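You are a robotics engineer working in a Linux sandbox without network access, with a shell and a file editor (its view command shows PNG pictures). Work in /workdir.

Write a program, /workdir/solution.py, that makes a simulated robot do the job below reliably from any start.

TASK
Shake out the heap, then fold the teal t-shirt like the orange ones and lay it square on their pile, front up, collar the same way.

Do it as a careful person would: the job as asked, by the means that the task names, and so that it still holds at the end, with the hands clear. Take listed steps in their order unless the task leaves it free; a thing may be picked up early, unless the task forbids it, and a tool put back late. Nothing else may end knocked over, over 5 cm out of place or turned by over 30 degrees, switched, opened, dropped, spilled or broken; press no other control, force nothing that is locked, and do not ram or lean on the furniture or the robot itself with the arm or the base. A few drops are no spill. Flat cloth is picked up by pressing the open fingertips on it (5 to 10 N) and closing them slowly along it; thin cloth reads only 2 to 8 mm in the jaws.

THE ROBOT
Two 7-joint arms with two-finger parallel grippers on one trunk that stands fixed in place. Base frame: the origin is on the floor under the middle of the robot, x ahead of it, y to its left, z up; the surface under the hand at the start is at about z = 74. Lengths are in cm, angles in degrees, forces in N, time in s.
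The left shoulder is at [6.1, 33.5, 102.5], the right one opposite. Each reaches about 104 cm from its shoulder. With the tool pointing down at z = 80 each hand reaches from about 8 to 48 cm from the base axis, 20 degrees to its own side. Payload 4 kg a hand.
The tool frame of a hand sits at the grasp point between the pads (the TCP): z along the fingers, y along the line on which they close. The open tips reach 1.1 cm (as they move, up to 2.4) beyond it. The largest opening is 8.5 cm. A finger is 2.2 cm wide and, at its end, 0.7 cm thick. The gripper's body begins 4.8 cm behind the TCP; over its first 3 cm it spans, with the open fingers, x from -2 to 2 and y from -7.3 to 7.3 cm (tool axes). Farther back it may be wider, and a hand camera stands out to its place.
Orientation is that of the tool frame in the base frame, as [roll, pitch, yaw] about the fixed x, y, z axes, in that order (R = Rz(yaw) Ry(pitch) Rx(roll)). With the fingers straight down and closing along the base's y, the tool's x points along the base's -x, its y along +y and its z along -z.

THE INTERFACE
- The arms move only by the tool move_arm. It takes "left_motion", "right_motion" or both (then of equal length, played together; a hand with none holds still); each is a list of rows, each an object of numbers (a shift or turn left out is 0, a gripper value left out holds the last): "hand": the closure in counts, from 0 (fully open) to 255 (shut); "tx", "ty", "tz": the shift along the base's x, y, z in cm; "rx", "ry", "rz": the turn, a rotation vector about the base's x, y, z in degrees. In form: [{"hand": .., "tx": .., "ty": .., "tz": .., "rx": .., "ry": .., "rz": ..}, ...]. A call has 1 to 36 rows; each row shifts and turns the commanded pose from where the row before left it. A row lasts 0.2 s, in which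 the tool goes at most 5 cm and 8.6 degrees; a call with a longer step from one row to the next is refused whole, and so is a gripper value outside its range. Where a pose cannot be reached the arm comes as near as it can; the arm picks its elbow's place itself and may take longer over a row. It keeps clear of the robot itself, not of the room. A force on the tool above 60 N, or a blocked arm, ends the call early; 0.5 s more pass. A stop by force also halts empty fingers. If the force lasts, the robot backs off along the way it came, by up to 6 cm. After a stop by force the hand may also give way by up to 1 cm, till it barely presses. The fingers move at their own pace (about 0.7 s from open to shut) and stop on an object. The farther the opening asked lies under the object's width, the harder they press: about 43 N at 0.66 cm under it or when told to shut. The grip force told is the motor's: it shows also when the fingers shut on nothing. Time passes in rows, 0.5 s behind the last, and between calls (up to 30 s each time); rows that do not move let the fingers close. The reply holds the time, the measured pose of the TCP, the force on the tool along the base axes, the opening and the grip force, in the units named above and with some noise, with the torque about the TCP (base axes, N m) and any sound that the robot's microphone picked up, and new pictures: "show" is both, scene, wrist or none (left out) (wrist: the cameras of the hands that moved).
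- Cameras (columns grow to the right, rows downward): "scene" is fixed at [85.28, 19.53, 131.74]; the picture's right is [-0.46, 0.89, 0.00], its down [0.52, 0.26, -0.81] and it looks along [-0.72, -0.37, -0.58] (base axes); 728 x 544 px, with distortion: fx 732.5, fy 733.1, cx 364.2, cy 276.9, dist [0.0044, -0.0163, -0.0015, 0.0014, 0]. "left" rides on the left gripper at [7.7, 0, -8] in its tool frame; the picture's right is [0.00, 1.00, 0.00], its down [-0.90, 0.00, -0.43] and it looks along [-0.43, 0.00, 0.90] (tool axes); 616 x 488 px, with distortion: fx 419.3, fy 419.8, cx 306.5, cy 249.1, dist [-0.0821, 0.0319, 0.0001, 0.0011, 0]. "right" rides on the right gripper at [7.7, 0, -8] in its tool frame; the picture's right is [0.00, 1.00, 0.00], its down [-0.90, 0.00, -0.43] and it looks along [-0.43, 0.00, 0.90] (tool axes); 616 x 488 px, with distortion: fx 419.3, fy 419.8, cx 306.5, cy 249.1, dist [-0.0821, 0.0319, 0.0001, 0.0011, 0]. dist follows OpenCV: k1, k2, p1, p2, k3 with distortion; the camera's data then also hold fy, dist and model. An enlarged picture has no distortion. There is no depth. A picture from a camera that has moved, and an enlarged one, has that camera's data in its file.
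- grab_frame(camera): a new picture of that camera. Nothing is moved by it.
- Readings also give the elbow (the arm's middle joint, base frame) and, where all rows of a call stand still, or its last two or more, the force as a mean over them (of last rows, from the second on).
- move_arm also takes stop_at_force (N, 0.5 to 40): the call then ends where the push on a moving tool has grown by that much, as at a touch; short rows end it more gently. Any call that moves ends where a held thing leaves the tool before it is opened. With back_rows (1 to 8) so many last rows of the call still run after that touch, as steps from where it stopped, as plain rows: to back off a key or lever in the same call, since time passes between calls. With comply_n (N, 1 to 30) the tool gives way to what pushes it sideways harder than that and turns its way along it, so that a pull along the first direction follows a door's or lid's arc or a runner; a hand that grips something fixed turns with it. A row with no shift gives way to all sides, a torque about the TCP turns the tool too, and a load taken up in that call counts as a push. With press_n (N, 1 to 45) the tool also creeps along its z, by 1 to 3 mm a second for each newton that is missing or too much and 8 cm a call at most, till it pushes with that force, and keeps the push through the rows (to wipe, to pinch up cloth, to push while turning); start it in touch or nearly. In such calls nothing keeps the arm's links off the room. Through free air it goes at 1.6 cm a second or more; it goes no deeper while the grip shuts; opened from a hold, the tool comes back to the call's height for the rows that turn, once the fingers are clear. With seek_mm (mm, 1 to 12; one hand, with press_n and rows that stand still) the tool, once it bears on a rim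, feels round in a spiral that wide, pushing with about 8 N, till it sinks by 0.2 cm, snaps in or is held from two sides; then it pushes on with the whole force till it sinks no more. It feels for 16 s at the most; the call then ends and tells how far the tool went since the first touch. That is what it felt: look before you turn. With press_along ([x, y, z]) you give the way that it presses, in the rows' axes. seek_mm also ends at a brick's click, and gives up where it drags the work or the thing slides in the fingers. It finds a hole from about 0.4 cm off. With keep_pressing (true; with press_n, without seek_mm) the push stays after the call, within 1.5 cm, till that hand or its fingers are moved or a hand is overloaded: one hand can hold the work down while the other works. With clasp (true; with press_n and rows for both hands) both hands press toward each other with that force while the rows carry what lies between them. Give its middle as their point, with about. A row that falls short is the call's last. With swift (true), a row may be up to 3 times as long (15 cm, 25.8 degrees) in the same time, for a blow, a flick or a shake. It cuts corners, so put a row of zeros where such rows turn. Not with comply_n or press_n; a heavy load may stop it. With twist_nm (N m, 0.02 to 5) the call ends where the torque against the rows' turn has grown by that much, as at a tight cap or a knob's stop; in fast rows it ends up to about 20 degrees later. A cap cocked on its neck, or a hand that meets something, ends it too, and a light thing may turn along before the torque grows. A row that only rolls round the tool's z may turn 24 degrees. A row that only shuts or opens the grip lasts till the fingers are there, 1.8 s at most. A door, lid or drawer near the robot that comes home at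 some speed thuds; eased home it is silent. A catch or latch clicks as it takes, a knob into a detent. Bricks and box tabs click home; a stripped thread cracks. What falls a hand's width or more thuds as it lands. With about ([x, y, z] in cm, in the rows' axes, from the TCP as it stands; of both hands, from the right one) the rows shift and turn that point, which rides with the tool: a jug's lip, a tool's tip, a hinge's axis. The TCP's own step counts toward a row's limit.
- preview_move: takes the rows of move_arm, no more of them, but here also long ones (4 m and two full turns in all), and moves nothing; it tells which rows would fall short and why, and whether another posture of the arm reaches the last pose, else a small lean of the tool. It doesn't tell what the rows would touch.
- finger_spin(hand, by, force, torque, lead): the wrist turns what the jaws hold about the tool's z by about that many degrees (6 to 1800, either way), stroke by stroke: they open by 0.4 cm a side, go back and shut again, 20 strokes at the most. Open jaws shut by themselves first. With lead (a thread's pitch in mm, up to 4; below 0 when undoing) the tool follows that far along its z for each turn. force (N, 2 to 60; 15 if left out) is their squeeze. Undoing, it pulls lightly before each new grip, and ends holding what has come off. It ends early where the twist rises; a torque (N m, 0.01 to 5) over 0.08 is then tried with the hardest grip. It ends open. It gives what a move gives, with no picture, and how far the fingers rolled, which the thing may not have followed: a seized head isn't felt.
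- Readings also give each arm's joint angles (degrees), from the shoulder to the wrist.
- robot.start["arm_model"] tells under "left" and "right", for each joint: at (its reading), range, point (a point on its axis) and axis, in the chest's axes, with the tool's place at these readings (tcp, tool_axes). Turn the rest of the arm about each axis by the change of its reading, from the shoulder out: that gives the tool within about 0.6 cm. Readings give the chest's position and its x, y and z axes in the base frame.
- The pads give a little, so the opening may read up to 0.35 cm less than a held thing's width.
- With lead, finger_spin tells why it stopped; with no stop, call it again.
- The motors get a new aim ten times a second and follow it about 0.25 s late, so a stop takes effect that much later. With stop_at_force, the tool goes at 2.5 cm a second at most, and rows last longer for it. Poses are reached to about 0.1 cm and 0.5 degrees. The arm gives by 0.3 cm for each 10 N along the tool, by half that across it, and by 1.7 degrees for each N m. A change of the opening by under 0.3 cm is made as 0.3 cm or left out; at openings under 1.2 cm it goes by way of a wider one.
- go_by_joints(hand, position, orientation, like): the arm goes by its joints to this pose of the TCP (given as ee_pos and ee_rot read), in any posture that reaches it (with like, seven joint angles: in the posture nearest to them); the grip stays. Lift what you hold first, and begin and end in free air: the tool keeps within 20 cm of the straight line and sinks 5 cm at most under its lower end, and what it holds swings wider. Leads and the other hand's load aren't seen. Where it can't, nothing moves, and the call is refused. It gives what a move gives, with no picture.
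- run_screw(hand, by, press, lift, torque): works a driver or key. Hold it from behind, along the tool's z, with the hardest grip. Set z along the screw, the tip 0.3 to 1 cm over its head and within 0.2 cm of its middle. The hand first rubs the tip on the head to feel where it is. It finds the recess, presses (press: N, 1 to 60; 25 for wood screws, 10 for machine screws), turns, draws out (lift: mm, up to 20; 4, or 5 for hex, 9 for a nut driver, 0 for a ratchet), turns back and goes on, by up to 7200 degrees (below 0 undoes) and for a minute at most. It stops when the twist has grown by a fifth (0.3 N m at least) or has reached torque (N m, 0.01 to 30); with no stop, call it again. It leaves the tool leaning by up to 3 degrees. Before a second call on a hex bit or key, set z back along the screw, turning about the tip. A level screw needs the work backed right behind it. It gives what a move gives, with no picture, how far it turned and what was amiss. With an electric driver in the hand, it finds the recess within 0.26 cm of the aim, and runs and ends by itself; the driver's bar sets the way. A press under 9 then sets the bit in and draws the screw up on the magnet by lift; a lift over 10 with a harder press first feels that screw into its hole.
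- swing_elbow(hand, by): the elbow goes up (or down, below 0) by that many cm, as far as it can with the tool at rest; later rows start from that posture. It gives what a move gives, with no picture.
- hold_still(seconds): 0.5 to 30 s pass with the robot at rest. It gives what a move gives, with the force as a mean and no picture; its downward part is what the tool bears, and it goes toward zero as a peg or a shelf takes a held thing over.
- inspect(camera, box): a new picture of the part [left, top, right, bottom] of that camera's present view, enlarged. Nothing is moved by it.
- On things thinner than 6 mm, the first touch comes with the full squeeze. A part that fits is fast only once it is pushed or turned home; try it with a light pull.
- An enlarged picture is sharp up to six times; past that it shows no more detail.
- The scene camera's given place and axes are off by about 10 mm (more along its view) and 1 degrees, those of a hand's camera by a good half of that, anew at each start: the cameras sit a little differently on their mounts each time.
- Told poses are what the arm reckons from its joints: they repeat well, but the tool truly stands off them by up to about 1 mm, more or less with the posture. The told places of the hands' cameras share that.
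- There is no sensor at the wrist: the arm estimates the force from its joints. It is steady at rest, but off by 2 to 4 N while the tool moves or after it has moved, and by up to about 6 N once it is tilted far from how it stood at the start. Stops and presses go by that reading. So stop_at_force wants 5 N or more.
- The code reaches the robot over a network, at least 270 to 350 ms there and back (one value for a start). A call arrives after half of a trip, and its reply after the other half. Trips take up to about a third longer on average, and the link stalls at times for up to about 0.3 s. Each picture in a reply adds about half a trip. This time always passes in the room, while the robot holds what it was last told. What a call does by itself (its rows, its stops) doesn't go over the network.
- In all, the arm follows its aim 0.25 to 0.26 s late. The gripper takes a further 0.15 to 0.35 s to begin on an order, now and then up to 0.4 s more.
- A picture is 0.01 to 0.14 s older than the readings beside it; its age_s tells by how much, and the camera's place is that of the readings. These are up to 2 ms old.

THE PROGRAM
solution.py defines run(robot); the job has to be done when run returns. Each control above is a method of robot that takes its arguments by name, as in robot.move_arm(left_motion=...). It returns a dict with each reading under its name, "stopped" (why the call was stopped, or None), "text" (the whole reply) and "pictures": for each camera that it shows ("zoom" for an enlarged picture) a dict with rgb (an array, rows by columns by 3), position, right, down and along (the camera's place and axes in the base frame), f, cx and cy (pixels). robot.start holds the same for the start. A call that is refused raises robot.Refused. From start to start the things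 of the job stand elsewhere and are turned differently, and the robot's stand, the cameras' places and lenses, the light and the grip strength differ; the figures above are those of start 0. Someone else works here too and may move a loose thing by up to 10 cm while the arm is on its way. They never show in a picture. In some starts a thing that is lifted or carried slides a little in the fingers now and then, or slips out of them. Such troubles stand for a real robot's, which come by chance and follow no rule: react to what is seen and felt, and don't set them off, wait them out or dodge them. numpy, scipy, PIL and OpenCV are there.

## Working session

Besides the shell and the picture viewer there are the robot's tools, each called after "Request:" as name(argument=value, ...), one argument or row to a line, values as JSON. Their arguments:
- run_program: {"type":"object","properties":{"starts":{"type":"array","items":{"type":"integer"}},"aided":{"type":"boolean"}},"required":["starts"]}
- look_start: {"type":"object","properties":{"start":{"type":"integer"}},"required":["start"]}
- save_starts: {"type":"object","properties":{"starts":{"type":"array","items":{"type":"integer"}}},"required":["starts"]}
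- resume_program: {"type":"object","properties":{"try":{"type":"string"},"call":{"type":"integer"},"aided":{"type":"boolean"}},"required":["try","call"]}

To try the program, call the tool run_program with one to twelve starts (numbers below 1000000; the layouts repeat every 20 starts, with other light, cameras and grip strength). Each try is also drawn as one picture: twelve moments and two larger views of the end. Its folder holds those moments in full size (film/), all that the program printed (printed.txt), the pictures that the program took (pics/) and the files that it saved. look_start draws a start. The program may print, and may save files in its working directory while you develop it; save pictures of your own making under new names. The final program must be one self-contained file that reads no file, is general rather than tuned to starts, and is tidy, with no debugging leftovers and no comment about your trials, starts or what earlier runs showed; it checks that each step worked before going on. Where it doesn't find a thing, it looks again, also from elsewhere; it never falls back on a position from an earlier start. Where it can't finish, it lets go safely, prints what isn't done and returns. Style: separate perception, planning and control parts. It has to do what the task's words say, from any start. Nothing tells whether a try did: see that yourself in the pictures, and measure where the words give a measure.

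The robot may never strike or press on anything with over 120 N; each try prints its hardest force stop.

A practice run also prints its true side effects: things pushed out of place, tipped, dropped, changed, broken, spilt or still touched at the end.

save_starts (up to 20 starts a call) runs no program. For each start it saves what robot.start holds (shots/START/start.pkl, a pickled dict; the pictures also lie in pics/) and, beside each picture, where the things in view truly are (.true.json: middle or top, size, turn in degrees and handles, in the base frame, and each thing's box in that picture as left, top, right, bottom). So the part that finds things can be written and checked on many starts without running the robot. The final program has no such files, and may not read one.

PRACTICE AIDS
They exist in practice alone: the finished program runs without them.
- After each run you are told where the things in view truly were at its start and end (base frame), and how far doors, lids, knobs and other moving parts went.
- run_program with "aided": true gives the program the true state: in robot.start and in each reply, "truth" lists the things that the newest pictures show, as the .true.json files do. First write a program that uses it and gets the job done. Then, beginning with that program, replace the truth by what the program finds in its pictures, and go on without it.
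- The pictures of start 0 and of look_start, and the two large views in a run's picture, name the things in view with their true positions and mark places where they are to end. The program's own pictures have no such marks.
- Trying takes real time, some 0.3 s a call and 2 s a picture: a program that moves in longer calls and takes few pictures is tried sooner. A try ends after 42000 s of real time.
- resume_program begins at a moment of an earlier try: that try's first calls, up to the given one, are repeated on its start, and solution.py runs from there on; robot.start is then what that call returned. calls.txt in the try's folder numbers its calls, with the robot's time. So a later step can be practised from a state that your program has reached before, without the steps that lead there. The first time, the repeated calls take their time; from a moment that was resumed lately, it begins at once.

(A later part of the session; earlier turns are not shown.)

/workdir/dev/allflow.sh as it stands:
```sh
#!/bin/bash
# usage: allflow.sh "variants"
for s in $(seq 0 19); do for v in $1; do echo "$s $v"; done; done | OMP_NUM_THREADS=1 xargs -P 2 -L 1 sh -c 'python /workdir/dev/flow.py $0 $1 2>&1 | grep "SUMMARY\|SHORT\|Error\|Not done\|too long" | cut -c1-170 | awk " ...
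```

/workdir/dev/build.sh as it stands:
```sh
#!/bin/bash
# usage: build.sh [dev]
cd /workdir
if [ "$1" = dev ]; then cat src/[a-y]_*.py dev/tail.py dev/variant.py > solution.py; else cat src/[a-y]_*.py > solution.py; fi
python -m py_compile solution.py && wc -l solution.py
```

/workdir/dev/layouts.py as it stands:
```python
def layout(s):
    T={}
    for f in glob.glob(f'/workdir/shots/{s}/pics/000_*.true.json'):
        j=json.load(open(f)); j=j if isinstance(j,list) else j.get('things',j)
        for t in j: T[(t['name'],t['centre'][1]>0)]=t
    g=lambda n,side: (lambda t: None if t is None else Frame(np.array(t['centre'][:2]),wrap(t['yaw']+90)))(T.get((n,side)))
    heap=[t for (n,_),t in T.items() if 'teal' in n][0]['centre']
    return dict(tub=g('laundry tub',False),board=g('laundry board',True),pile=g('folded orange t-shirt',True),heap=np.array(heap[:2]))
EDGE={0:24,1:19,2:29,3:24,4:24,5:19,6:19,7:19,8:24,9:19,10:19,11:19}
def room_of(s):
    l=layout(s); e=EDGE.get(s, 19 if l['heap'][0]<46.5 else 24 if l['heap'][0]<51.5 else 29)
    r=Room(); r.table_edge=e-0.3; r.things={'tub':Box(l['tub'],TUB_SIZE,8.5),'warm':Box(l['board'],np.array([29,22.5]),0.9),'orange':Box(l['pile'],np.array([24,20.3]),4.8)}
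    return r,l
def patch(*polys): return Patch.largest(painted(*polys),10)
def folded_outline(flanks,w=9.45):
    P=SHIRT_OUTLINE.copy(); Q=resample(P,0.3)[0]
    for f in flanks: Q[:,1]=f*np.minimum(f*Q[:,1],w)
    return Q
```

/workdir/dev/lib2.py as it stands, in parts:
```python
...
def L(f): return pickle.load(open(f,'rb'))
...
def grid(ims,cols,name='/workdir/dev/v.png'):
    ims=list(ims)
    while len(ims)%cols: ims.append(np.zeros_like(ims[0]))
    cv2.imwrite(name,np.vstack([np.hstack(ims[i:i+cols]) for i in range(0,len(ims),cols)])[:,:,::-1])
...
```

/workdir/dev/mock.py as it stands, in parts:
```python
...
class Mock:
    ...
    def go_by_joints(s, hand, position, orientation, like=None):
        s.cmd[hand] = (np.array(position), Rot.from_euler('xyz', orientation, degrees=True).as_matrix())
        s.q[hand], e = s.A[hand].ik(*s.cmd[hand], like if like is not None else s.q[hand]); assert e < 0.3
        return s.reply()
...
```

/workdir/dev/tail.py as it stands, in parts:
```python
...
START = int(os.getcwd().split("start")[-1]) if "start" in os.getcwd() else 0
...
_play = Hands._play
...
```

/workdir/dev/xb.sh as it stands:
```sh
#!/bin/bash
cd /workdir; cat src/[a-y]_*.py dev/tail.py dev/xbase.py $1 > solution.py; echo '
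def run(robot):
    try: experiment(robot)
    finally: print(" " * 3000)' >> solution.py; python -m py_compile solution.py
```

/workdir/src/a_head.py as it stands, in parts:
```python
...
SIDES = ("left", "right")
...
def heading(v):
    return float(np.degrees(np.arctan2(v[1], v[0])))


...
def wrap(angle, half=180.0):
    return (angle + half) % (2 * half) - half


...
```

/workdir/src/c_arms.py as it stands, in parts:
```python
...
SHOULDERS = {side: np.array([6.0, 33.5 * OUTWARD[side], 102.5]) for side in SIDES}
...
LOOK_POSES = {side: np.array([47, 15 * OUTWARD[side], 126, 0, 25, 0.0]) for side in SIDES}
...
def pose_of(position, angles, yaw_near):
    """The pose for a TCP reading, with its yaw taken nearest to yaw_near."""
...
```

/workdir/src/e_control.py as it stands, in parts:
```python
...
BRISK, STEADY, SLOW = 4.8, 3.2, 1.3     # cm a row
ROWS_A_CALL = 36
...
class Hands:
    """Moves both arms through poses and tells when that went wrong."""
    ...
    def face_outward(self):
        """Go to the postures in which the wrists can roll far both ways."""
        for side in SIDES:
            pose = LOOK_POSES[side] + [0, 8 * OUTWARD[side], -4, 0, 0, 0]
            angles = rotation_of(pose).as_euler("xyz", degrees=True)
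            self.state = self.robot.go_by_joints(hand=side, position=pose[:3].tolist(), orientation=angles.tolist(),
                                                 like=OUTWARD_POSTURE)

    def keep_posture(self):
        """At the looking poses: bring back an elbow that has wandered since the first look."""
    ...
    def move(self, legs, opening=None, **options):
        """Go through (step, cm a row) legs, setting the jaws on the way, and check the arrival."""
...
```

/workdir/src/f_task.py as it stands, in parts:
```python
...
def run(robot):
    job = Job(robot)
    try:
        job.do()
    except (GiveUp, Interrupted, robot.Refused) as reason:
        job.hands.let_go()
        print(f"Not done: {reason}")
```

```bash
cd /workdir && dev/build.sh >/dev/null && (time dev/allflow.sh "0 1 2 3") > dev/allflow.txt 2>&1; cat dev/allflow.txt; cat dev/flow.py
```

```text
SUMMARY 0 1 ['out', 'stretch', 'open@88', 'open@8 W6', 'flank', 'flank', 'half', 'pile']
SUMMARY 0 0 ['out', 'stretch', 'open@87', 'open@10', 'flank', 'flank', 'half', 'pile']
SUMMARY 0 2 ['out', 'stretch', 'open@92 A13', 'open@9', 'flank', 'flank', 'half', 'pile']
SUMMARY 0 3 ['out', 'stretch', 'open@92 A13', 'open@8', 'flank', 'flank', 'half', 'pile']
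SUMMARY 1 0 ['out', 'stretch', 'open@102', 'open@18', 'flank', 'flank', 'half', 'pile']
SUMMARY 1 1 ['out', 'stretch', 'open@101', 'open@22 W6', 'flank', 'flank', 'half', 'pile']
SUMMARY 1 3 ['out', 'stretch', 'open@102 A12', 'open@23', 'flank', 'flank', 'half', 'pile']
SUMMARY 1 2 ['out', 'stretch', 'open@98 A12', 'open@19', 'flank', 'flank', 'half', 'pile']
SUMMARY 2 0 ['out', 'stretch', 'open@88 A11', 'open@-2', 'flank', 'flank', 'half', 'pile']
SUMMARY 2 1 ['out', 'stretch', 'open@91 A11', 'open@2', 'flank', 'flank A13', 'half', 'pile']
SUMMARY 2 2 ['out', 'stretch', 'open@87 A10', 'open@3', 'flank', 'flank A12', 'half', 'pile']
SUMMARY 2 3 ['out', 'stretch', 'open@88 A10', 'open@2', 'flank', 'flank', 'half', 'pile']
SUMMARY 3 0 ['out', 'stretch', 'open@98', 'open@18', 'flank', 'flank', 'half', 'pile']
SUMMARY 3 1 ['out', 'stretch', 'open@101', 'open@13', 'flank', 'flank', 'half', 'pile']
SUMMARY 3 2 ['out', 'stretch', 'open@100', 'open@19', 'flank', 'flank', 'half', 'pile']
SUMMARY 3 3 ['out', 'stretch', 'open@103', 'open@15', 'flank', 'flank', 'half', 'pile']
SUMMARY 4 0 ['out', 'stretch', 'open@92', 'open@7', 'flank', 'flank', 'half', 'pile']
SUMMARY 4 1 ['out', 'stretch', 'open@87', 'open@3 W6', 'flank', 'flank', 'half', 'pile']
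SUMMARY 4 2 ['out', 'stretch', 'open@93 A13', 'open@7', 'flank', 'flank', 'half', 'pile']
SUMMARY 4 3 ['out', 'stretch', 'open@88 A13', 'open@2 W6', 'flank', 'flank', 'half', 'pile']
SUMMARY 5 0 ['out', 'stretch', 'open@100', 'open@1', 'flank', 'flank', 'half', 'pile']
SUMMARY 5 1 ['out', 'stretch', 'open@99', 'open@-1', 'flank', 'flank', 'half', 'pile']
SUMMARY 5 2 ['out', 'stretch', 'open@100', 'open@3', 'flank', 'flank', 'half', 'pile']
SUMMARY 5 3 ['out', 'stretch', 'open@99', 'open@1', 'flank', 'flank', 'half', 'pile']
SUMMARY 6 0 ['out', 'stretch', 'open@97', 'open@20', 'flank', 'flank', 'half', 'pile']
SUMMARY 6 1 ['out', 'stretch', 'open@101', 'open@23', 'flank', 'flank', 'half', 'pile']
SUMMARY 6 3 ['out', 'stretch', 'open@98', 'open@18', 'flank', 'flank', 'half', 'pile']
SUMMARY 6 2 ['out', 'stretch', 'open@102', 'open@23', 'flank', 'flank', 'half', 'pile']
SUMMARY 7 0 ['out', 'stretch', 'open@99', 'open@-1', 'flank', 'flank', 'half', 'pile']
SUMMARY 7 1 ['out', 'stretch', 'open@102', 'open@-3 W4', 'flank', 'flank', 'half', 'pile']
SUMMARY 7 2 ['out', 'stretch', 'open@98 A13', 'open@-1', 'flank', 'flank', 'half', 'pile']
SUMMARY 7 3 ['out', 'stretch', 'open@98 A13', 'open@-3', 'flank', 'flank', 'half', 'pile']
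SUMMARY 8 0 ['out', 'stretch', 'open@87', 'open@-2', 'flank', 'flank', 'half', 'pile']
SUMMARY 8 1 ['out', 'stretch', 'open@92', 'open@-0', 'flank', 'flank', 'half', 'pile']
SUMMARY 8 2 ['out', 'stretch', 'open@89 A12', 'open@3', 'flank', 'flank', 'half', 'pile']
SUMMARY 8 3 ['out', 'stretch', 'open@91 A12', 'open@-1', 'flank', 'flank', 'half', 'pile']
SUMMARY 9 0 ['out', 'stretch', 'open@100', 'open@-2', 'flank', 'flank', 'half', 'pile']
SUMMARY 9 1 ['out', 'stretch', 'open@102', 'open@-257', 'open@-1', 'flank', 'flank', 'half', 'pile']
SUMMARY 9 2 ['out', 'stretch', 'open@99 A13', 'open@2', 'flank', 'flank', 'half', 'pile']
SUMMARY 9 3 ['out', 'stretch', 'open@100 A13', 'open@-263', 'open@2', 'flank', 'flank', 'half', 'pile']
SUMMARY 10 0 ['out', 'stretch', 'open@89 A13', 'open@1', 'flank', 'flank', 'half', 'pile']
SUMMARY 10 1 ['out', 'stretch', 'open@92 A13', 'open@3', 'flank', 'flank', 'half', 'pile']
SUMMARY 10 2 ['out', 'stretch', 'open@92 A12', 'open@-0', 'flank', 'flank', 'half', 'pile']
SUMMARY 10 3 ['out', 'stretch', 'open@88 A12', 'open@-2 W6', 'flank', 'flank', 'half', 'pile']
SUMMARY 11 0 ['out', 'stretch', 'open@92', 'open@2', 'flank', 'flank', 'half', 'pile']
SUMMARY 11 1 ['out', 'stretch', 'open@90', 'open@-2', 'flank', 'flank', 'half', 'pile']
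SUMMARY 11 2 ['out', 'stretch', 'open@92 A12', 'open@0', 'flank', 'flank', 'half', 'pile']
SUMMARY 11 3 ['out', 'stretch', 'open@88 A12', 'open@3', 'flank', 'flank', 'half', 'pile']
SUMMARY 12 0 ['out', 'stretch', 'open@99', 'open@12', 'flank W5', 'flank', 'half', 'pile']
SUMMARY 12 1 ['out', 'stretch', 'open@102', 'open@-258 W6', 'open@10', 'flank', 'flank', 'half', 'pile']
SUMMARY 12 2 ['out', 'stretch', 'open@99 A12', 'open@11', 'flank', 'flank', 'half', 'pile']
SUMMARY 13 0 ['out', 'stretch', 'open@99', 'open@20', 'flank', 'flank', 'half', 'pile']
SUMMARY 12 3 ['out', 'stretch', 'open@98 A12', 'open@-258', 'open@14', 'flank', 'flank', 'half', 'pile']
SUMMARY 13 1 ['out', 'stretch', 'open@100', 'open@23', 'flank', 'flank', 'half', 'pile']
SUMMARY 13 2 ['out', 'stretch', 'open@101 A12', 'open@20', 'flank', 'flank', 'half', 'pile']
SUMMARY 13 3 ['out', 'stretch', 'open@99 A12', 'open@18', 'flank', 'flank', 'half', 'pile']
SUMMARY 14 0 ['out', 'stretch', 'open@91 A13', 'open@8', 'flank', 'flank', 'half', 'pile']
SUMMARY 14 1 ['out', 'stretch', 'open@87 A13', 'open@8 W5', 'flank', 'flank', 'half', 'pile']
SUMMARY 14 2 ['out', 'stretch', 'open@91 A12', 'open@11', 'flank', 'flank', 'half', 'pile']
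SUMMARY 14 3 ['out', 'stretch', 'open@90 A12', 'open@10 W3', 'flank', 'flank', 'half', 'pile']
SUMMARY 15 0 ['out', 'stretch', 'open@92', 'open@21', 'flank', 'flank', 'half', 'pile']
SUMMARY 15 1 ['out', 'stretch', 'open@91', 'open@20', 'flank', 'flank', 'half', 'pile']
SUMMARY 15 2 ['out', 'stretch', 'open@87', 'open@22', 'flank', 'flank', 'half', 'pile']
SUMMARY 15 3 ['out', 'stretch', 'open@88', 'open@22 W5', 'flank', 'flank', 'half', 'pile']
SUMMARY 16 0 ['out', 'stretch', 'open@99', 'open@15', 'flank', 'flank', 'half', 'pile']
SUMMARY 16 1 ['out', 'stretch', 'open@98', 'open@14', 'flank', 'flank', 'half', 'pile']
SUMMARY 16 2 ['out', 'stretch', 'open@101', 'open@17', 'flank', 'flank A13', 'half', 'pile']
SUMMARY 16 3 ['out', 'stretch', 'open@101', 'open@16', 'flank', 'flank', 'half', 'pile']
SUMMARY 17 0 ['out', 'stretch', 'open@92 A13', 'open@11', 'flank W6', 'flank', 'half', 'pile']
SUMMARY 17 1 ['out', 'stretch', 'open@90 A13', 'open@8 W3', 'flank', 'flank', 'half', 'pile']
SUMMARY 17 2 ['out', 'stretch', 'open@90 A12', 'open@8', 'flank', 'flank', 'half', 'pile']
SUMMARY 17 3 ['out', 'stretch', 'open@88 A12', 'open@9', 'flank W5', 'flank', 'half', 'pile']
SUMMARY 18 0 ['out', 'stretch', 'open@100', 'open@-4', 'flank', 'flank', 'half', 'pile']
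SUMMARY 18 1 ['out', 'stretch', 'open@100', 'open@-4', 'flank', 'flank', 'half', 'pile']
SUMMARY 18 2 ['out', 'stretch', 'open@100', 'open@-5', 'flank', 'flank', 'half', 'pile']
SUMMARY 18 3 ['out', 'stretch', 'open@101', 'open@-2', 'flank', 'flank', 'half', 'pile']
SUMMARY 19 0 ['out', 'stretch', 'open@93 A13', 'open@2', 'flank', 'flank', 'half', 'pile']
SUMMARY 19 1 ['out', 'stretch', 'open@88 A13', 'open@1 W6', 'flank', 'flank', 'half', 'pile']
SUMMARY 19 2 ['out', 'stretch', 'open@87 A12', 'open@1', 'flank', 'flank', 'half', 'pile']
SUMMARY 19 3 ['out', 'stretch', 'open@91 A12', 'open@0', 'flank', 'flank', 'half', 'pile']

real	3m22.701s
user	6m27.987s
sys	0m10.390s
"""Runs solution.py against the kinematic mock with a scripted cloth. usage: flow.py start variant [why]"""
import sys, os, glob, json
s=int(sys.argv[1]); V=int(sys.argv[2]); os.makedirs(f'/tmp/flow_start{s}',exist_ok=True); os.chdir(f'/tmp/flow_start{s}')
exec(open('/workdir/dev/mock.py').read()); exec(compile(open('/workdir/solution.py').read(),'/workdir/solution.py','exec')); exec(open('/workdir/dev/layouts.py').read())
room,l=room_of(s); TEAL=(50,130,120); SUN=(235,200,60); rng=np.random.default_rng(s*10+V)
def disc(c,r=2.3): return c+r*np.array([direction(a) for a in range(0,360,30)])
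S=dict(polys=[l['heap']+np.array([[10,0],[4,8],[-3,11],[-10,1],[-4,-9],[3,-11]])],sun=None,z=74.5,face=V%2,flanks=[])
def render(pic,m):
    P=[(l['board'].to_world(rectangle(29,22.5)),74.9,(200,160,110)),(l['pile'].to_world(rectangle(22.9,18.9)),78.5,(200,110,50)),(disc(l['pile'].to_world([-5,0])),78.6,SUN)]
    P+=[(p,S['z'],TEAL) for p in S['polys']]+([(disc(S['sun']),S['z'],SUN)] if S['sun'] is not None else [])
    return render_polys(pic,P)
calibrate_mounts=lambda shots:dict.fromkeys(SIDES,np.zeros(6)); find_table_edge=lambda v:room.table_edge; find_tub=lambda v:room.things['tub']
def through(a,b,A,B):
    fr=Frame(np.zeros(2),heading(B-A)-heading(np.array(b)-a)); return Frame((A+B)/2-fr.to_world((np.array(a)+b)/2),fr.angle)
_p=Hands.perform
def perf(self,plan):
    n0=len(self.robot.log); _p(self,plan); lg=np.array(self.robot.log[n0:]); h=plan.handling; e=h.tracks[:,-3,:2]; S['sun']=None
    if h.name=='shake out': S['polys']=[Frame(e[0],heading(h.tracks[0,3,:2]-e[0])).to_world([[-2,0],[25,7],[49,0],[25,-7]])]
    elif h.name=='stretch':
        e=e[np.argsort(e[:,1])]; f=1 if V%4<2 else -1; A,B=(e[0],e[1]) if f==-1 else (e[1],e[0])
        fr=through([10.5,-24.7*f],[44,16.*f],A,B); Q=SHIRT_OUTLINE*[1,f]; S['polys']=[fr.to_world(np.array([*Q[:9],*Q[12:]]))]; S['fr']=fr
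        if S['face'] and V>=4: S['sun']=fr.to_world([15,0])
    elif h.name=='lay open':
        way=unit(h.tracks[0,-3,:2]-h.tracks[0,-5,:2]); loc=S['fr'].to_local(h.tracks[:,0,:2]); hem=loc[0,0]>22
        t=np.sign(leftward(way if hem else -way)@(e[0]-e[1])); S['face']^=int(t!=np.sign(loc[0,1]))
        sp=loc*[1,t*np.sign(loc[0,1])]+[-1.7 if hem else 1.7,0]; fr=through(sp[0],sp[1],e[0],e[1])
        fr=S['fr']=Frame(fr.origin+rng.uniform(-1,1,2),fr.angle+rng.uniform(-3,3)); S['polys']=[fr.to_world(SHIRT_OUTLINE)]; S['flanks']=[]
        if S['face']: S['sun']=fr.to_world([15,0])
    elif h.name=='fold a flank':
        f=int(np.sign(S['fr'].to_local(h.tracks[0,0,:2])[1])); S['flanks'].append(f)
        fr=S['fr']=Frame(S['fr'].origin+S['fr'].axes[1]*f*0.7,S['fr'].angle); S['polys']=[fr.to_world(folded_outline(S['flanks']))]
    elif h.name=='fold in half': S['polys']=[S['fr'].to_world(rectangle(22.5,19)+[11,0])]
    else: S['polys']=[l['pile'].to_world(rectangle(22.5,19))]; S['sun']=l['pile'].to_world([-5,0]); S['z']=80
    NAMES.append(h.name.split()[-1]+(f"@{S['fr'].angle:.0f}" if h.name=='lay open' else '')+(f" W{lg[:,0].min()-room.wall:.0f}" if lg[:,0].min()-room.wall<6 else '')+(f" A{lg[:,1].min():.0f}" if lg[:,1].min()<13 else ''))
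NAMES=[]
Hands.perform=perf
def pv(self,left_motion=None,right_motion=None):
    assert len(left_motion)==len(right_motion)<=36
    for m in (left_motion,right_motion):
        d=sum(np.linalg.norm([r[k] for k in ('tx','ty','tz')]) for r in m); t=sum(np.linalg.norm([r[k] for k in ('rx','ry','rz')]) for r in m)
        if d>400 or t>720: print('   preview too long',round(d),round(t)); raise self.Refused()
    return {'text':'every row is in reach'}
Mock.preview_move=pv
exec(open("/workdir/dev/why.py").read())
if len(sys.argv)>3:
    _pf=plans_for
    def plans_for(h,r):
        o=list(_pf(h,r))
        if not o: print("  WHY",h.name); why(h,r)
        return o
MOST_HANDLINGS=10
MK=Mock(s,render); run(MK); np.save(f'/tmp/mocklog_{s}_{V}.npy',np.array(MK.log)); print('SUMMARY',s,V,NAMES)
```

```bash
cd /workdir && ls runs/012_start4 runs/012_start4/pics; cat dev/looks.py dev/xbase.py dev/x1.py dev/lib2.py
```

```text
runs/012_start4:
calls.txt
film
film.png
look00.pkl
look01.pkl
look02.pkl
look03.pkl
look04.pkl
pics
printed.txt
solution.py

runs/012_start4/pics:
096_left.json
096_left.png
096_right.json
096_right.png
102_scene.json
102_scene.png
105_left.json
105_left.png
105_right.json
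105_right.png
106_left.json
106_left.png
106_right.json
106_right.png
111_scene.json
111_scene.png
112_scene.json
112_scene.png
115_left.json
115_left.png
115_right.json
115_right.png
116_left.json
116_left.png
116_right.json
116_right.png
117_left.json
117_left.png
117_right.json
117_right.png
"""usage: looks.py RUN start[:first-last] ... : overhead of each look with the plan that followed it"""
exec(open('/workdir/dev/lib2.py').read())
run=sys.argv[1]; ims=[]; K=float(__import__('os').environ.get('K',0.8)); COLS=int(__import__('os').environ.get('C',5))
for a in sys.argv[2:]:
    s,_,r=a.partition(':'); fs=natsort(glob.glob(f'/workdir/runs/{run}_start{s}/look*.pkl')); D=[L(f) for f in fs]
    lo,hi=(int(x) for x in r.split('-')) if r else (2,99)
    for i,d in enumerate(D):
        if not lo<=i+1<=hi: continue
        im=rgbview(Overhead(d['pictures']))
        nx=D[i+1]['plan'] if i+1<len(D) else None
        if nx:
            for side,p in nx[1].items():
                u=direction(p[0,3]+90)*2.1; poly(im,[p[0,:2]-u,p[0,:2]+u],(255,0,255) if side=='left' else (255,255,0),closed=False)
        if d['plan']:
            for side,p in d['plan'][1].items(): cv2.circle(im,px(p[-3,:2]),3,(255,255,255),1)
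        t=[t for t in d['truth'] or [] if 'teal' in t['name']]
        im=cv2.resize(crop(im,17,85,-36,36),None,fx=K,fy=K,interpolation=cv2.INTER_AREA)
        ims.append(label(im,f"s{s} #{i+1} {d['plan'][0] if d['plan'] else ''} {t[0].get('lies_open') if t else ''}"))
grid(ims,COLS)

# ---- resume harness ----
import glob, json
def xjob(robot, run, look, reuse=True):
    d = pickle.load(open(f"/workdir/runs/{run}_start{START}/look{look:02d}.pkl", "rb")); job = Job.__new__(Job)
    job.hands = Hands(robot); job.handlings = 0; job.mounts = d["mounts"]; job.shirt_angle = job.folded_flank = 0; job.pile = None
    job.room = Room(); job.room.table_edge = d["edge"]; job.room.things = {k: Box(Frame(o, a), s, h) for k, (o, a, s, h) in d["things"].items()}
    job.view = Overhead(d["pictures"]) if reuse else None; job.cloth = None
    pickle.dump(d, open("look00.pkl", "wb"))
    return job
def snap(job): job.hands.robot.grab_frame(camera="scene")
def side_view(job, xy, z=76.0):
    """right wrist camera looks obliquely at a spot"""
    job.hands.pictures_from({"right": np.array([xy[0] - 2, xy[1] - 22, z + 16, 90, 0, 62])})
def experiment(robot):
    job = xjob(robot, "011", 1); job.shirt_angle = 4
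    job.step(job.half_folds, 0.7) and job.stack()
    job.hands.pictures_from({"left": np.array([42, 10, 98, 60, 28, 48.0])})
    job.look(1.0)
import glob, json, pickle, time, re, sys
for _f in sorted(glob.glob('/workdir/src/[a-y]_*.py')): exec(compile(open(_f).read(),_f,'exec'))
def L(f): return pickle.load(open(f,'rb'))
def natsort(fs): return sorted(fs,key=lambda f:[int(x) if x.isdigit() else x for x in re.split(r'(\d+)',f)])
def px(p,k=1): return (int(round(k*(p[1]-MAP_ORIGIN[1])/CELL)),int(round(k*(p[0]-MAP_ORIGIN[0])/CELL)))
def grid(ims,cols,name='/workdir/dev/v.png'):
    ims=list(ims)
    while len(ims)%cols: ims.append(np.zeros_like(ims[0]))
    cv2.imwrite(name,np.vstack([np.hstack(ims[i:i+cols]) for i in range(0,len(ims),cols)])[:,:,::-1])
def rgbview(view,h=0.4):
    seen=view.seen(h).astype(np.float32); ims=[cv2.remap(p['rgb'],*m,cv2.INTER_LINEAR) for p,m in zip(view.pictures,view._maps[h])]
    return (sum(i*s[...,None] for i,s in zip(ims,seen))/np.maximum(seen.sum(0),1)[...,None]).astype(np.uint8)
def poly(im,P,col,k=1,closed=True): cv2.polylines(im,[np.array([px(p,k) for p in P],np.int32)],closed,col,1)
def crop(im,x0=17,x1=82,y0=-32,y1=32,k=1):
    a,b=px((x0,y0),k),px((x1,y1),k); return im[a[1]:b[1],a[0]:b[0]].copy()
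def label(im,t,y=13): cv2.putText(im,str(t),(3,y),0,0.45,(255,0,0),1); return im
```

```bash
cd /workdir && cat > dev/t_final.py <<'EOF'
exec(open('/workdir/dev/lib2.py').read())
ims=[]
for n in (1,2,3,4):
    d=L(f'/workdir/runs/012_start4/look{n:02d}.pkl'); print(n,len(d['pictures']),[p['position'].round() for p in d['pictures']],[ {k:t[k] for k in t if k!='box'} for t in d['truth'] if 'teal' in t['name'] or 'orange' in t['name']][:5])
    ims.append(d['pictures'][0]['rgb'])
grid(ims,2)
EOF
python dev/t_final.py
```

```text
1 2 [array([ 51.,  15., 136.]), array([ 51., -14., 136.])] [{'name': 'teal t-shirt', 'centre': [42.3, -0.5, 75.3], 'corners': [[32.3, 8.2, 74.6], [32.8, -11.2, 74.3], [52.4, -8.9, 76.0], [50.5, 9.6, 75.4]], 'top_z': 78.2, 'own_corners': [[32.3, 3.2, 74.9], [34.1, -4.4, 74.9], [38.0, -2.1, 76.5], [41.3, -1.7, 75.5]], 'lies_open': 0.28, 'neck': [30.8, -1.5, 74.2]}]
2 1 [array([ 47.,  36., 127.])] [{'name': 'teal t-shirt', 'centre': [42.3, -0.5, 75.3], 'corners': [[32.3, 8.2, 74.6], [32.8, -11.2, 74.3], [52.4, -8.9, 76.0], [50.5, 9.6, 75.4]], 'top_z': 78.2, 'own_corners': [[32.3, 3.2, 74.9], [34.1, -4.4, 74.9], [38.0, -2.1, 76.5], [41.3, -1.7, 75.5]], 'lies_open': 0.28, 'neck': [30.8, -1.5, 74.2]}, {'name': 'folded orange t-shirt', 'centre': [45.9, 36.0, 78.0], 'size': [18.9, 22.9, 2.1], 'yaw': -115.0, 'tilt': 0, 'foot_top_z': [77.0, 79.0]}, {'name': 'folded orange t-shirt', 'centre': [46.7, 36.3, 75.9], 'size': [18.9, 22.9, 2.1], 'yaw': -117.0, 'tilt': 0, 'foot_top_z': [74.9, 77.0]}]
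3 2 [array([ 51.,  15., 136.]), array([ 51., -14., 136.])] [{'name': 'teal t-shirt', 'centre': [45.4, 36.5, 80.4], 'corners': [[33.0, 32.4, 81.3], [51.0, 22.4, 78.6], [58.8, 39.9, 79.7], [40.8, 49.2, 81.2]], 'top_z': 82.5, 'own_corners': [[53.6, 39.5, 79.8], [49.7, 28.1, 79.7], [49.8, 33.1, 79.3], [48.5, 34.4, 81.2]], 'lies_open': 0.32, 'neck': [56.6, 30.7, 78.8]}]
4 1 [array([ 47.,  35., 127.])] [{'name': 'teal t-shirt', 'centre': [45.4, 36.5, 80.4], 'corners': [[33.0, 32.4, 81.3], [51.0, 22.4, 78.6], [58.8, 39.9, 79.7], [40.8, 49.2, 81.2]], 'top_z': 82.5, 'own_corners': [[53.6, 39.5, 79.8], [49.7, 28.1, 79.7], [49.8, 33.1, 79.3], [48.5, 34.4, 81.2]], 'lies_open': 0.32, 'neck': [56.6, 30.7, 78.8]}, {'name': 'folded orange t-shirt', 'centre': [45.8, 36.0, 78.0], 'size': [18.9, 22.9, 2.1], 'yaw': -115.0, 'tilt': 0, 'foot_top_z': [77.0, 79.0]}, {'name': 'folded orange t-shirt', 'centre': [46.6, 36.3, 75.9], 'size': [18.9, 22.9, 2.1], 'yaw': -117.0, 'tilt': 0, 'foot_top_z': [74.9, 77.0]}]
```

View /workdir/dev/v.png

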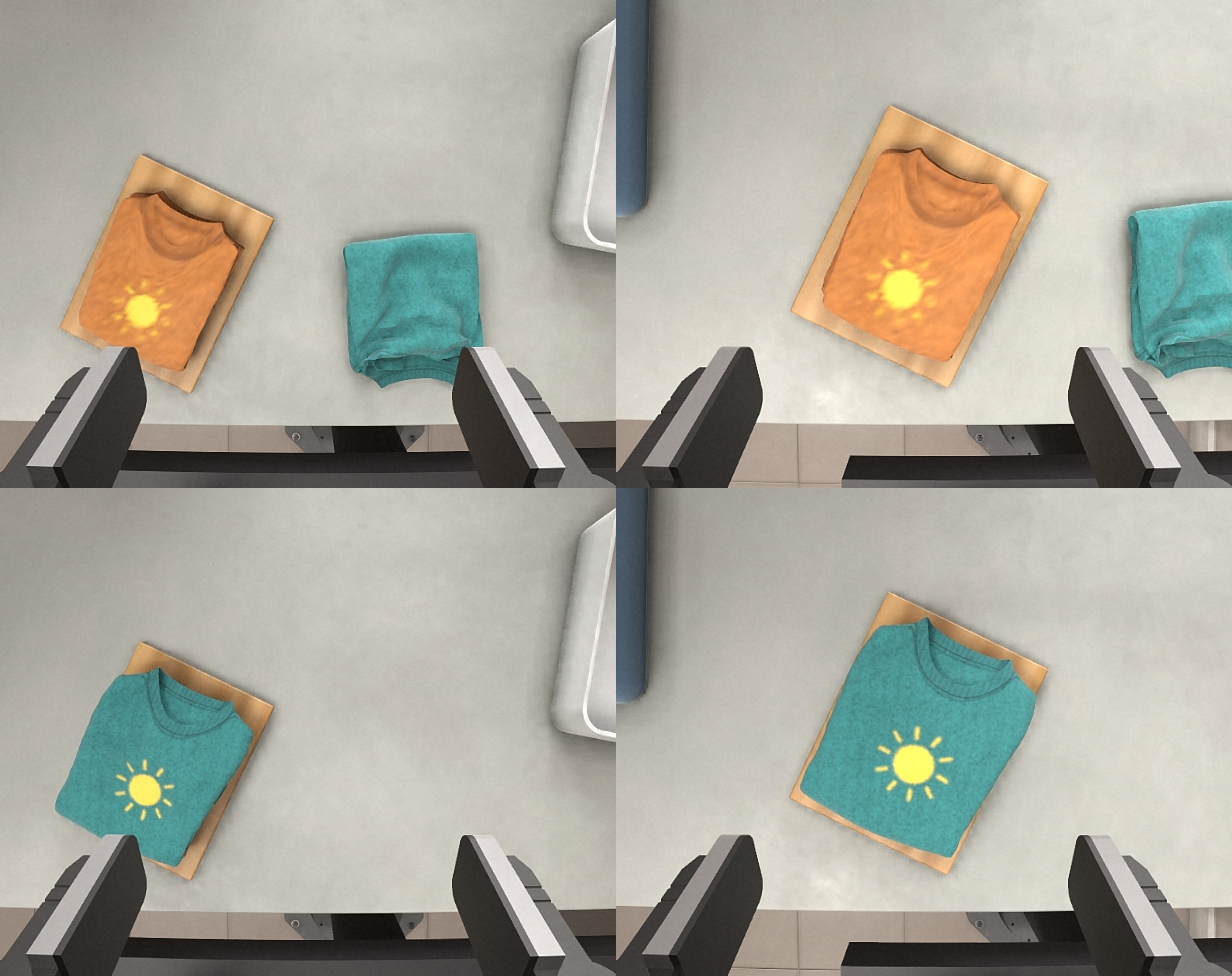

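```bash
cd /workdir && cat dev/mock.py dev/layouts.py dev/t_elbow.py | cut -c1-260; grep -h "go_by_joints\|swing_elbow" runs/00[6-9]_start*/calls.txt runs/01*/calls.txt | cut -c1-200 | awk '{print $3,$4,$5}' | sort | uniq -c | sort -rn | head
```

```text
"""Kinematic stand-in for the robot: catches program errors and unreachable rows; pictures come from a fixed top view."""
import sys, os, pickle, numpy as np, cv2
from scipy.spatial.transform import Rotation as Rot
exec(open('/workdir/dev/kin.py').read())
class Mock:
    class Refused(Exception): pass
    def __init__(s, start, render=None):
        s.start = pickle.load(open(f'/workdir/shots/{start}/start.pkl', 'rb')); s.render = render
        s.A = {a: Arm(s.start, a) for a in ('left', 'right')}; s.q = {a: s.A[a].q0.copy() for a in s.A}
        s.cmd = {a: s.A[a].fk(s.q[a])[:2] for a in s.A}; s.hand = {a: 0 for a in s.A}; s.t = 0; s.truth = []; s.log = []
    def reply(s, show=()):
        r = {'stopped': None, 'text': '', 'time': round(s.t, 1), 'pictures': {}, 'truth': s.truth}
        for a in s.A:
            p, R, pts, _ = s.A[a].fk(s.q[a])
            r.update({a+'_ee_pos': p.round(2).tolist(), a+'_ee_rot': Rot.from_matrix(R).as_euler('xyz', degrees=True).round(1).tolist(), a+'_contact_force': [0, 0, 0], a+'_gripper_width': round(max(0.5, 8.5*(1-s.hand[a]/255)), 2), a+'_grasp_force': 20, a+'_joi
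            if a in show:
                pic = dict(s.start['pictures'][a]); pic.update(position=p+R@[7.7, 0, -8], right=R@[0, 1, 0], down=R@[-0.903, 0, -0.43], along=R@[-0.43, 0, 0.903])
                pic['rgb'] = s.render(pic, s); r['pictures'][a] = pic
        if 'scene' in show: r['pictures']['scene'] = s.start['pictures']['scene']
        return r
    def move_arm(s, left_motion=None, right_motion=None, show=None, swift=False, **kw):
        m = {a: r for a, r in (('left', left_motion), ('right', right_motion)) if r}
        assert len({len(r) for r in m.values()}) == 1 and all(len(r) <= 36 for r in m.values())
        import json; json.dumps([m, kw])
        log = {a: [s.A[a].fk(s.q[a])] * len(next(iter(m.values()))) for a in s.A}
        for a, rows in m.items():
            worst = 0; log[a] = []
            for row in rows:
                d = np.array([row.get(k, 0) for k in ('tx', 'ty', 'tz')], float); v = np.array([row.get(k, 0) for k in ('rx', 'ry', 'rz')], float); k = 3 if swift else 1
                assert np.linalg.norm(d) <= 5*k and np.linalg.norm(v) <= 8.6*k, row
                s.hand[a] = row.get('hand', s.hand[a]); assert 0 <= s.hand[a] <= 255
                s.cmd[a] = (s.cmd[a][0]+d, Rot.from_rotvec(v, degrees=True).as_matrix()@s.cmd[a][1])
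                s.q[a], e = s.A[a].ik(*s.cmd[a], s.q[a], margin=0); worst = max(worst, e); log[a].append(s.A[a].fk(s.q[a]))
            if worst > 0.3: print('!!! SHORT', a, round(worst, 1), s.cmd[a][0].round(), s.q[a].round())
        for l, r in zip(log['left'], log['right']):
            fore = [np.linspace(k[2][3], k[2][5], 8) for k in (l, r)]; whole = [np.vstack([f, np.linspace(k[2][5], k[0] - 14 * k[1][:, 2], 5)]) for f, k in zip(fore, (l, r))]
            s.log.append((r[2][3][1], min(np.linalg.norm(fore[i][:, None] - whole[1 - i], axis=-1).min() for i in (0, 1)), *r[0], *r[1][:, 2], *r[1][:, 0]))
        s.t += 0.2*len(rows)+0.9
        return s.reply({'both': ['scene', *m], 'wrist': list(m), 'scene': ['scene']}.get(show, []))
    def go_by_joints(s, hand, position, orientation, like=None):
        s.cmd[hand] = (np.array(position), Rot.from_euler('xyz', orientation, degrees=True).as_matrix())
        s.q[hand], e = s.A[hand].ik(*s.cmd[hand], like if like is not None else s.q[hand]); assert e < 0.3
        return s.reply()
    def hold_still(s, seconds): s.t += seconds; return s.reply()
    def grab_frame(s, camera): return s.reply([camera])
def render_polys(pic, polys):
    img = np.full((488, 616, 3), 160, np.uint8)
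    for poly, z, col in polys:
        d = np.c_[poly, np.full(len(poly), z)] - pic['position']; c = np.c_[d@pic['right'], d@pic['down'], d@pic['along']]
        if (c[:, 2] < 1).any(): continue
        uv = cv2.projectPoints(c, np.zeros(3), np.zeros(3), np.array([[pic['f'], 0, pic['cx']], [0, pic['fy'], pic['cy']], [0, 0, 1]]), pic['dist'])[0]
        cv2.fillPoly(img, [np.clip(uv.reshape(-1, 2), -5000, 5000).astype(np.int32)], col)
    return img
def layout(s):
    T={}
    for f in glob.glob(f'/workdir/shots/{s}/pics/000_*.true.json'):
        j=json.load(open(f)); j=j if isinstance(j,list) else j.get('things',j)
        for t in j: T[(t['name'],t['centre'][1]>0)]=t
    g=lambda n,side: (lambda t: None if t is None else Frame(np.array(t['centre'][:2]),wrap(t['yaw']+90)))(T.get((n,side)))
    heap=[t for (n,_),t in T.items() if 'teal' in n][0]['centre']
    return dict(tub=g('laundry tub',False),board=g('laundry board',True),pile=g('folded orange t-shirt',True),heap=np.array(heap[:2]))
EDGE={0:24,1:19,2:29,3:24,4:24,5:19,6:19,7:19,8:24,9:19,10:19,11:19}
def room_of(s):
    l=layout(s); e=EDGE.get(s, 19 if l['heap'][0]<46.5 else 24 if l['heap'][0]<51.5 else 29)
    r=Room(); r.table_edge=e-0.3; r.things={'tub':Box(l['tub'],TUB_SIZE,8.5),'warm':Box(l['board'],np.array([29,22.5]),0.9),'orange':Box(l['pile'],np.array([24,20.3]),4.8)}
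    return r,l
def patch(*polys): return Patch.largest(painted(*polys),10)
def folded_outline(flanks,w=9.45):
    P=SHIRT_OUTLINE.copy(); Q=resample(P,0.3)[0]
    for f in flanks: Q[:,1]=f*np.minimum(f*Q[:,1],w)
    return Q
exec(open('/workdir/dev/lib2.py').read())
D=np.vstack([np.load(f) for f in glob.glob('/tmp/mocklog_*.npy')]); tcp,f,x=D[:,2:5],D[:,5:8],D[:,8:11]
P=np.array([pose_of(t,Rotation.from_matrix(np.column_stack([xx,np.cross(ff,xx),ff])).as_euler('xyz',degrees=True),0) for t,ff,xx in zip(tcp,f,x)])
b=np.array([heading(p[:3]-SHOULDERS['right']) for p in P]); roll=-wrap(P[:,3]-b)
pred=outer_elbow('right',P,roll)
for lo in range(-50,-30,2):
    k=(pred>=lo)&(pred<lo+2)
    if k.any(): print('pred',lo,k.sum(),'actual pct',np.percentile(D[k,0],[0,5,50,95]).round(1))
for i in np.argsort(D[:,0])[:200:12]: print(D[i,0].round(1),pred[i].round(1),P[i].round(),roll[i].round())
     37 s go_by_joints 
      4 s swing_elbow 
```

```bash
cd /workdir && cat dev/kin.py | cut -c1-240; python - <<'EOF'
exec(open('/workdir/dev/lib2.py').read()); exec(open('/workdir/dev/layouts.py').read())
for s,v in ((14,3),(17,1),(7,1),(12,0)):
    D=np.load(f'/tmp/mocklog_{s}_{v}.npy'); r,_=room_of(s); i=D[:,0].argmin(); print(s,v,'wall',round(r.wall,1))
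    for k in range(max(0,i-36),i+20,4):
        t,f,x=D[k,2:5],D[k,5:8],D[k,8:11]; P=pose_of(t,Rotation.from_matrix(np.column_stack([x,np.cross(f,x),f])).as_euler('xyz',degrees=True),0)
        print('  ',k,D[k,0].round(1),P.round(), round(-wrap(P[3]-heading(P[:3]-SHOULDERS['right']))))
EOF
```

```text
class Arm:
    def __init__(s, start, side):
        m = start["arm_model"][side]
        C = np.array(start["chest axes"], float).T; c = np.array(start["chest position"], float)
        s.q0 = np.array(m["at"]); s.lim = np.array(m["range"])
        s.pt = np.array(m["point"]) @ C.T + c; s.ax = np.array(m["axis"]) @ C.T
        s.ax /= np.linalg.norm(s.ax, axis=1)[:, None]
        s.tcp = C @ np.array(m["tcp"]) + c
        s.R0 = Rot.from_matrix(C @ np.array(m["tool_axes"]).T).as_matrix()
    def fk(s, q):
        steps = Rot.from_rotvec(s.ax * np.radians(q - s.q0)[:, None]).as_matrix()
        R = np.eye(3); t = np.zeros(3); pts = np.zeros((7, 3)); axs = np.zeros((7, 3))
        for i in range(7):
            pts[i] = R @ s.pt[i] + t; axs[i] = R @ s.ax[i]
            R = R @ steps[i]; t = pts[i] - R @ s.pt[i]
        return R @ s.tcp + t, R @ s.R0, pts, axs
    def ik(s, p, R, q, pref=None, it=60, margin=2):
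        q = np.array(q, float); lo = s.lim[:, 0] + margin; hi = s.lim[:, 1] - margin
        for k in range(it):
            P, Q, pts, axs = s.fk(q)
            e = np.r_[p - P, 30 * Rot.from_matrix(R @ Q.T).as_rotvec()]
            err = np.linalg.norm(e)
            if err < 0.05 and (pref is None or k > 20): break
            J = np.vstack([np.cross(axs, P - pts).T, 30 * axs.T])
            w = np.ones(7)
            for _ in range(3):
                Jw = J * w
                Ji = Jw.T @ np.linalg.inv(Jw @ Jw.T + 4 * np.eye(6))
                dq = np.degrees(Ji @ e)
                if pref is not None and k < 20: dq += 0.2 * w * ((np.eye(7) - Ji @ Jw) @ (w * (pref - q)))
                dq *= min(1, 15 / (np.abs(dq).max() + 1e-9))
                bad = ((q + dq > hi) & (q >= hi - 1e-6)) | ((q + dq < lo) & (q <= lo + 1e-6))
                if not bad.any(): break
                w[bad] = 0
            q = np.clip(q + dq, lo, hi)
        return q, err
14 3 wall -44.0
   327 -32.8 [ 35. -11.  91.  12.  -0.  -0.] 26
   331 -36.4 [ 42. -14. 105.  36.   0.  -0.] -8
   335 -34.3 [ 53. -15. 115.  64.   0.  -0.] -42
   339 -33.1 [ 64. -13. 117.  87.  13.   5.] -67
   343 -31.1 [ 68. -13. 111.  98.  10.   4.] -79
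   347 -38.6 [ 53. -14. 100.  98.   0.   0.] -76
   351 -40.7 [ 41. -16.  88.  98.   0.   0.] -72
   355 -37.5 [ 35. -17.  80.  98.   0.   0.] -69
   359 -35.1 [ 33. -17.  77.  98.  -0.   0.] -67
   363 -40.9 [ 32. -17.  89.  98.   0.   0.] -66
   367 -39.1 [ 36. -18. 100.  70.   7.   0.] -43
   371 -35.2 [ 41. -18. 110.  42.  14.   0.] -18
   375 -36.2 [ 45. -16. 121.  14.  21.   0.] 10
   379 -32.3 [ 45. -13. 123.   1.  23.  -0.] 27
17 1 wall -44.0
   340 -34.8 [ 36. -12.  95.  18.  -0.   0.] 17
   344 -37.1 [ 45. -14. 108.  43.  -0.  -0.] -17
   348 -34.4 [ 56. -15. 116.  70.   3.   1.] -49
   352 -32.9 [ 66. -13. 118.  92.  17.   7.] -73
   356 -33.0 [ 64. -13. 108.  98.   5.   2.] -78
   360 -40.2 [ 50. -15.  97.  98.  -0.  -0.] -75
   364 -40.7 [ 40. -16.  86.  98.  -0.  -0.] -71
   368 -37.0 [ 34. -17.  79.  98.  -0.  -0.] -68
   372 -35.4 [ 32. -17.  78.  98.  -0.  -0.] -66
   376 -41.4 [ 33. -18.  92.  91.   2.  -0.] -60
   380 -38.7 [ 37. -18. 102.  63.   9.  -0.] -37
   384 -35.6 [ 42. -17. 113.  35.  16.   0.] -11
   388 -36.4 [ 46. -15. 123.   7.  23.   0.] 17
   392 -32.2 [ 43. -11. 120.   1.  21.  -0.] 30
7 1 wall -44.9
   320 -31.6 [ 32. -12.  87.  12.  -0.   0.] 28
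   324 -29.1 [ 32. -12.  82.  12.  -0.   0.] 28
   328 -25.5 [ 32. -12.  77.  12.  -0.   0.] 28
   332 -28.0 [ 33. -12.  80.  12.   0.   0.] 28
   336 -36.0 [ 39. -13.  95.  26.  -0.   0.] 6
   340 -37.9 [ 49. -16. 109.  49.  -0.   1.] -26
   344 -34.1 [ 62. -16. 117.  74.   9.   3.] -56
   348 -32.1 [ 70. -16. 115.  90.  17.   2.] -74
   352 -37.4 [ 58. -16. 103.  90.   0.   0.] -71
   356 -40.8 [ 46. -16.  91.  90.   0.   0.] -66
   360 -38.3 [ 38. -16.  82.  90.  -0.   0.] -61
   364 -34.9 [ 35. -16.  77.  90.  -0.   0.] -58
   368 -38.5 [ 33. -16.  85.  90.   0.   0.] -57
   372 -39.5 [ 37. -17.  98.  68.   6.   0.] -39
12 0 wall -43.4
   397 -14.0 [32. 16. 92. 11.  2.  0.] 51
   401 -10.2 [32. 19. 86. 12. -0.  0.] 52
   405 -9.0 [32. 19. 81. 12. -0.  0.] 52
   409 -8.1 [32. 19. 77. 12. -0.  0.] 52
   413 -10.9 [32. 18. 79. 12. -1.  2.] 51
   417 -22.6 [34.  9. 84. 12. -2. 10.] 44
   421 -30.8 [36. -0. 80. 12. -3. 15.] 36
   425 -32.8 [37. -4. 78. 12. -3. 15.] 32
   429 -38.8 [37. -5. 90. 12. -3. 15.] 31
   433 -41.3 [ 39. -12. 104.   7.   8.   9.] 26
   437 -38.5 [ 44. -15. 119.   2.  19.   3.] 24
   441 -33.2 [ 46. -17. 122.   1.  24.   0.] 22
   445 -34.4 [ 41. -23. 108.   6.  20.   2.] 11
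   449 -33.1 [ 40. -23.  95.  10.  17.   3.] 8
```

```bash
cd /workdir && grep -h "^   t=" runs/00[6-9]_start*/printed.txt runs/01*/printed.txt | grep -o "r \[.*" | python -c "
import sys,re,numpy as np
R=[]
for l in sys.stdin:
    m=re.match(r'r (\[.*?\]) F(\[.*?\]) w(\S+) g(\S+) q7=(\S+) el(\[.*?\])',l)
    if m: R.append(eval(m[1])+[float(m[5])]+eval(m[6]))
R=np.array(R); print(len(R))
for r in R[np.argsort(R[:,5])][:40]: print(r)
"
```

```text
1477
[ 34.2 -12.1  93.8  15.4  29.  -44.  136. ]
[ 37.9 -24.1  80.7 109.4  30.  -43.  135. ]
[ 37.8 -23.8  81.8 110.6  29.  -43.  136. ]
[ 37.8 -24.2  80.8 109.7  30.  -43.  135. ]
[ 37.4 -22.8  84.5 114.3  28.  -43.  137. ]
[ 37.5 -21.9  94.  109.7  19.  -43.  141. ]
[ 37.7 -23.4  83.2 112.6  28.  -43.  137. ]
[ 37.3 -21.7  94.1 128.5  20.  -43.  141. ]
[ 36.6 -21.9  81.8 109.7  30.  -43.  135. ]
[ 37.  -22.4  80.8 108.4  31.  -43.  135. ]
[ 37.  -22.4  80.8 108.4  31.  -43.  135. ]
[ 37.8 -23.8  81.8 110.6  29.  -43.  136. ]
[ 37.5 -23.   80.1 107.1  31.  -43.  135. ]
[ 37.8 -23.7  79.6 105.7  31.  -43.  135. ]
[ 37.5 -23.1  80.1 107.1  31.  -43.  135. ]
[ 37.7 -23.4  83.2 112.6  28.  -43.  137. ]
[ 40.6 -21.7 112.   24.8  10.  -43.  143. ]
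[ 43.1 -24.   85.4 122.   28.  -43.  137. ]
[ 42.9 -23.6  87.1 123.5  27.  -43.  137. ]
[ 43.1 -23.9  85.4 122.1  28.  -43.  137. ]
[ 42.9 -23.3  88.9 125.2  26.  -43.  138. ]
[ 42.8 -23.3  88.9 125.5  26.  -43.  138. ]
[ 42.8 -23.1  91.1 127.7  25.  -43.  139. ]
[ 40.6 -21.6 112.   24.6  10.  -43.  143. ]
[ 37.5 -21.5  94.  127.1  21.  -43.  141. ]
[ 42.9 -23.6  87.1 123.6  27.  -43.  137. ]
[ 38.  -24.3  80.  108.2  31.  -43.  135. ]
[ 37.8 -23.7  81.3 110.1  30.  -43.  136. ]
[ 43.1 -19.2 114.2  12.6  13.  -43.  143. ]
[ 43.  -19.2 114.2  12.6  13.  -43.  143. ]
[ 40.6 -21.6 112.   24.6  10.  -43.  143. ]
[ 37.7 -23.5  79.6 106.1  31.  -43.  134. ]
[ 43.1 -19.2 114.2  12.6  13.  -43.  143. ]
[ 37.8 -23.7  81.3 110.2  30.  -43.  136. ]
[ 37.6 -23.1  82.6 112.2  29.  -43.  136. ]
[ 37.7 -23.2  82.6 112.1  29.  -43.  136. ]
[ 38.  -24.3  80.  108.2  31.  -43.  135. ]
[ 37.4 -22.6  83.7 113.7  28.  -43.  137. ]
[ 38.9 -23.5 108.6  44.2   8.  -42.  144. ]
[ 37.3 -21.6  89.9 123.1  23.  -42.  140. ]
```

```bash
cd /workdir && python - <<'EOF'
exec(open('/workdir/dev/lib2.py').read()); exec(open('/workdir/dev/layouts.py').read())
print([(s,round(room_of(s)[0].wall)) for s in range(20)])
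EOF
cat > /tmp/rec.py <<'EOF'
import sys,re
src=open('/workdir/dev/flow.py').read().replace("MK=Mock(s,render); run(MK);","""PL=[]
_pp=Hands.perform
def pp(self,plan): PL.append((plan.handling.name,[{a:p.tolist() for a,p in st.items()} for st in plan.route])); _pp(self,plan)
Hands.perform=pp
MK=Mock(s,render); run(MK); json.dump(PL,open(f'/tmp/plans_{s}_{V}.json','w'));""")
exec(src)
EOF
(python /tmp/rec.py 14 3 | tail -1) & (python /tmp/rec.py 12 0 | tail -1); wait; ls -la /tmp/plans_*
```

```text
[(0, -50), (1, -46), (2, -49), (3, -53), (4, -46), (5, -48), (6, -58), (7, -45), (8, -45), (9, -43), (10, -48), (11, -48), (12, -43), (13, -47), (14, -44), (15, -45), (16, -57), (17, -44), (18, -47), (19, -48)]
SUMMARY 12 0 ['out', 'stretch', 'open@99', 'open@12', 'flank W5', 'flank', 'half', 'pile']
SUMMARY 14 3 ['out', 'stretch', 'open@90 A12', 'open@10 W3', 'flank', 'flank', 'half', 'pile']
-rw-r--r-- 1 agent agent 22588 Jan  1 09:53 /tmp/plans_12_0.json
-rw-r--r-- 1 agent agent 22277 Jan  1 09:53 /tmp/plans_14_3.json
```

```bash
cd /workdir && python - <<'EOF'
import json
A=json.load(open('/tmp/plans_14_3.json')); B=json.load(open('/tmp/plans_12_0.json'))
R=[A[3],B[4],A[2],A[1],A[7]]
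R=[(n,[{a:[round(x,1) for x in p] for a,p in st.items()} for st in r]) for n,r in R]
open('dev/x2.py','w').write('ROUTES='+repr(R)+'''
def experiment(robot):
    global ROWS_A_CALL
    h = Hands(robot); h.face_outward(); LOG = []
    h.move([(LOOK_POSES, BRISK), (LOOK_POSES, BRISK)])
    if START == 16:
        for like in ([20, 10, -2, 65, 5, 80, -20], [35, 10, 15, 65, 0, 80, -20], [27, 10, 6, 65, 3, 80, -20]):
            h.state = robot.go_by_joints(hand="right", position=h.state["right_ee_pos"], orientation=h.state["right_ee_rot"], like=like)
            print("like", like, h.state["right_joint angles"], h.state["right_elbow"], h.state["time"])
    h.keep_posture(); ROWS_A_CALL = 3
    def pl(self, rows, **o):
        before = self.state; _play(self, rows, **o); s = self.state
        LOG.append(dict(name=name, rows=rows, q0={a: before[a + "_joint angles"] for a in SIDES}, q1={a: s[a + "_joint angles"] for a in SIDES},
                        el={a: s[a + "_elbow"] for a in SIDES}, pos={a: s[a + "_ee_pos"] for a in SIDES}))
    Hands._play = pl
    for name, route in ROUTES:
        n = len(LOG)
        try:
            h.move([({a: np.array([p[0], p[1], max(p[2], 88), *p[3:]]) for a, p in st.items()}, BRISK) for st in route])
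        except Interrupted as e: print("INT", e); h.move([(LOOK_POSES, BRISK)])
        print(name, [round(l["el"]["right"][1]) for l in LOG[n:]], h.state["time"], flush=True); h.keep_posture()
    pickle.dump(dict(log=LOG, start={k: v for k, v in robot.start.items() if k != "pictures"}), open("elbows.pkl", "wb"))
''')
EOF
dev/xb.sh dev/x2.py && echo ok
```

```text
ok
```

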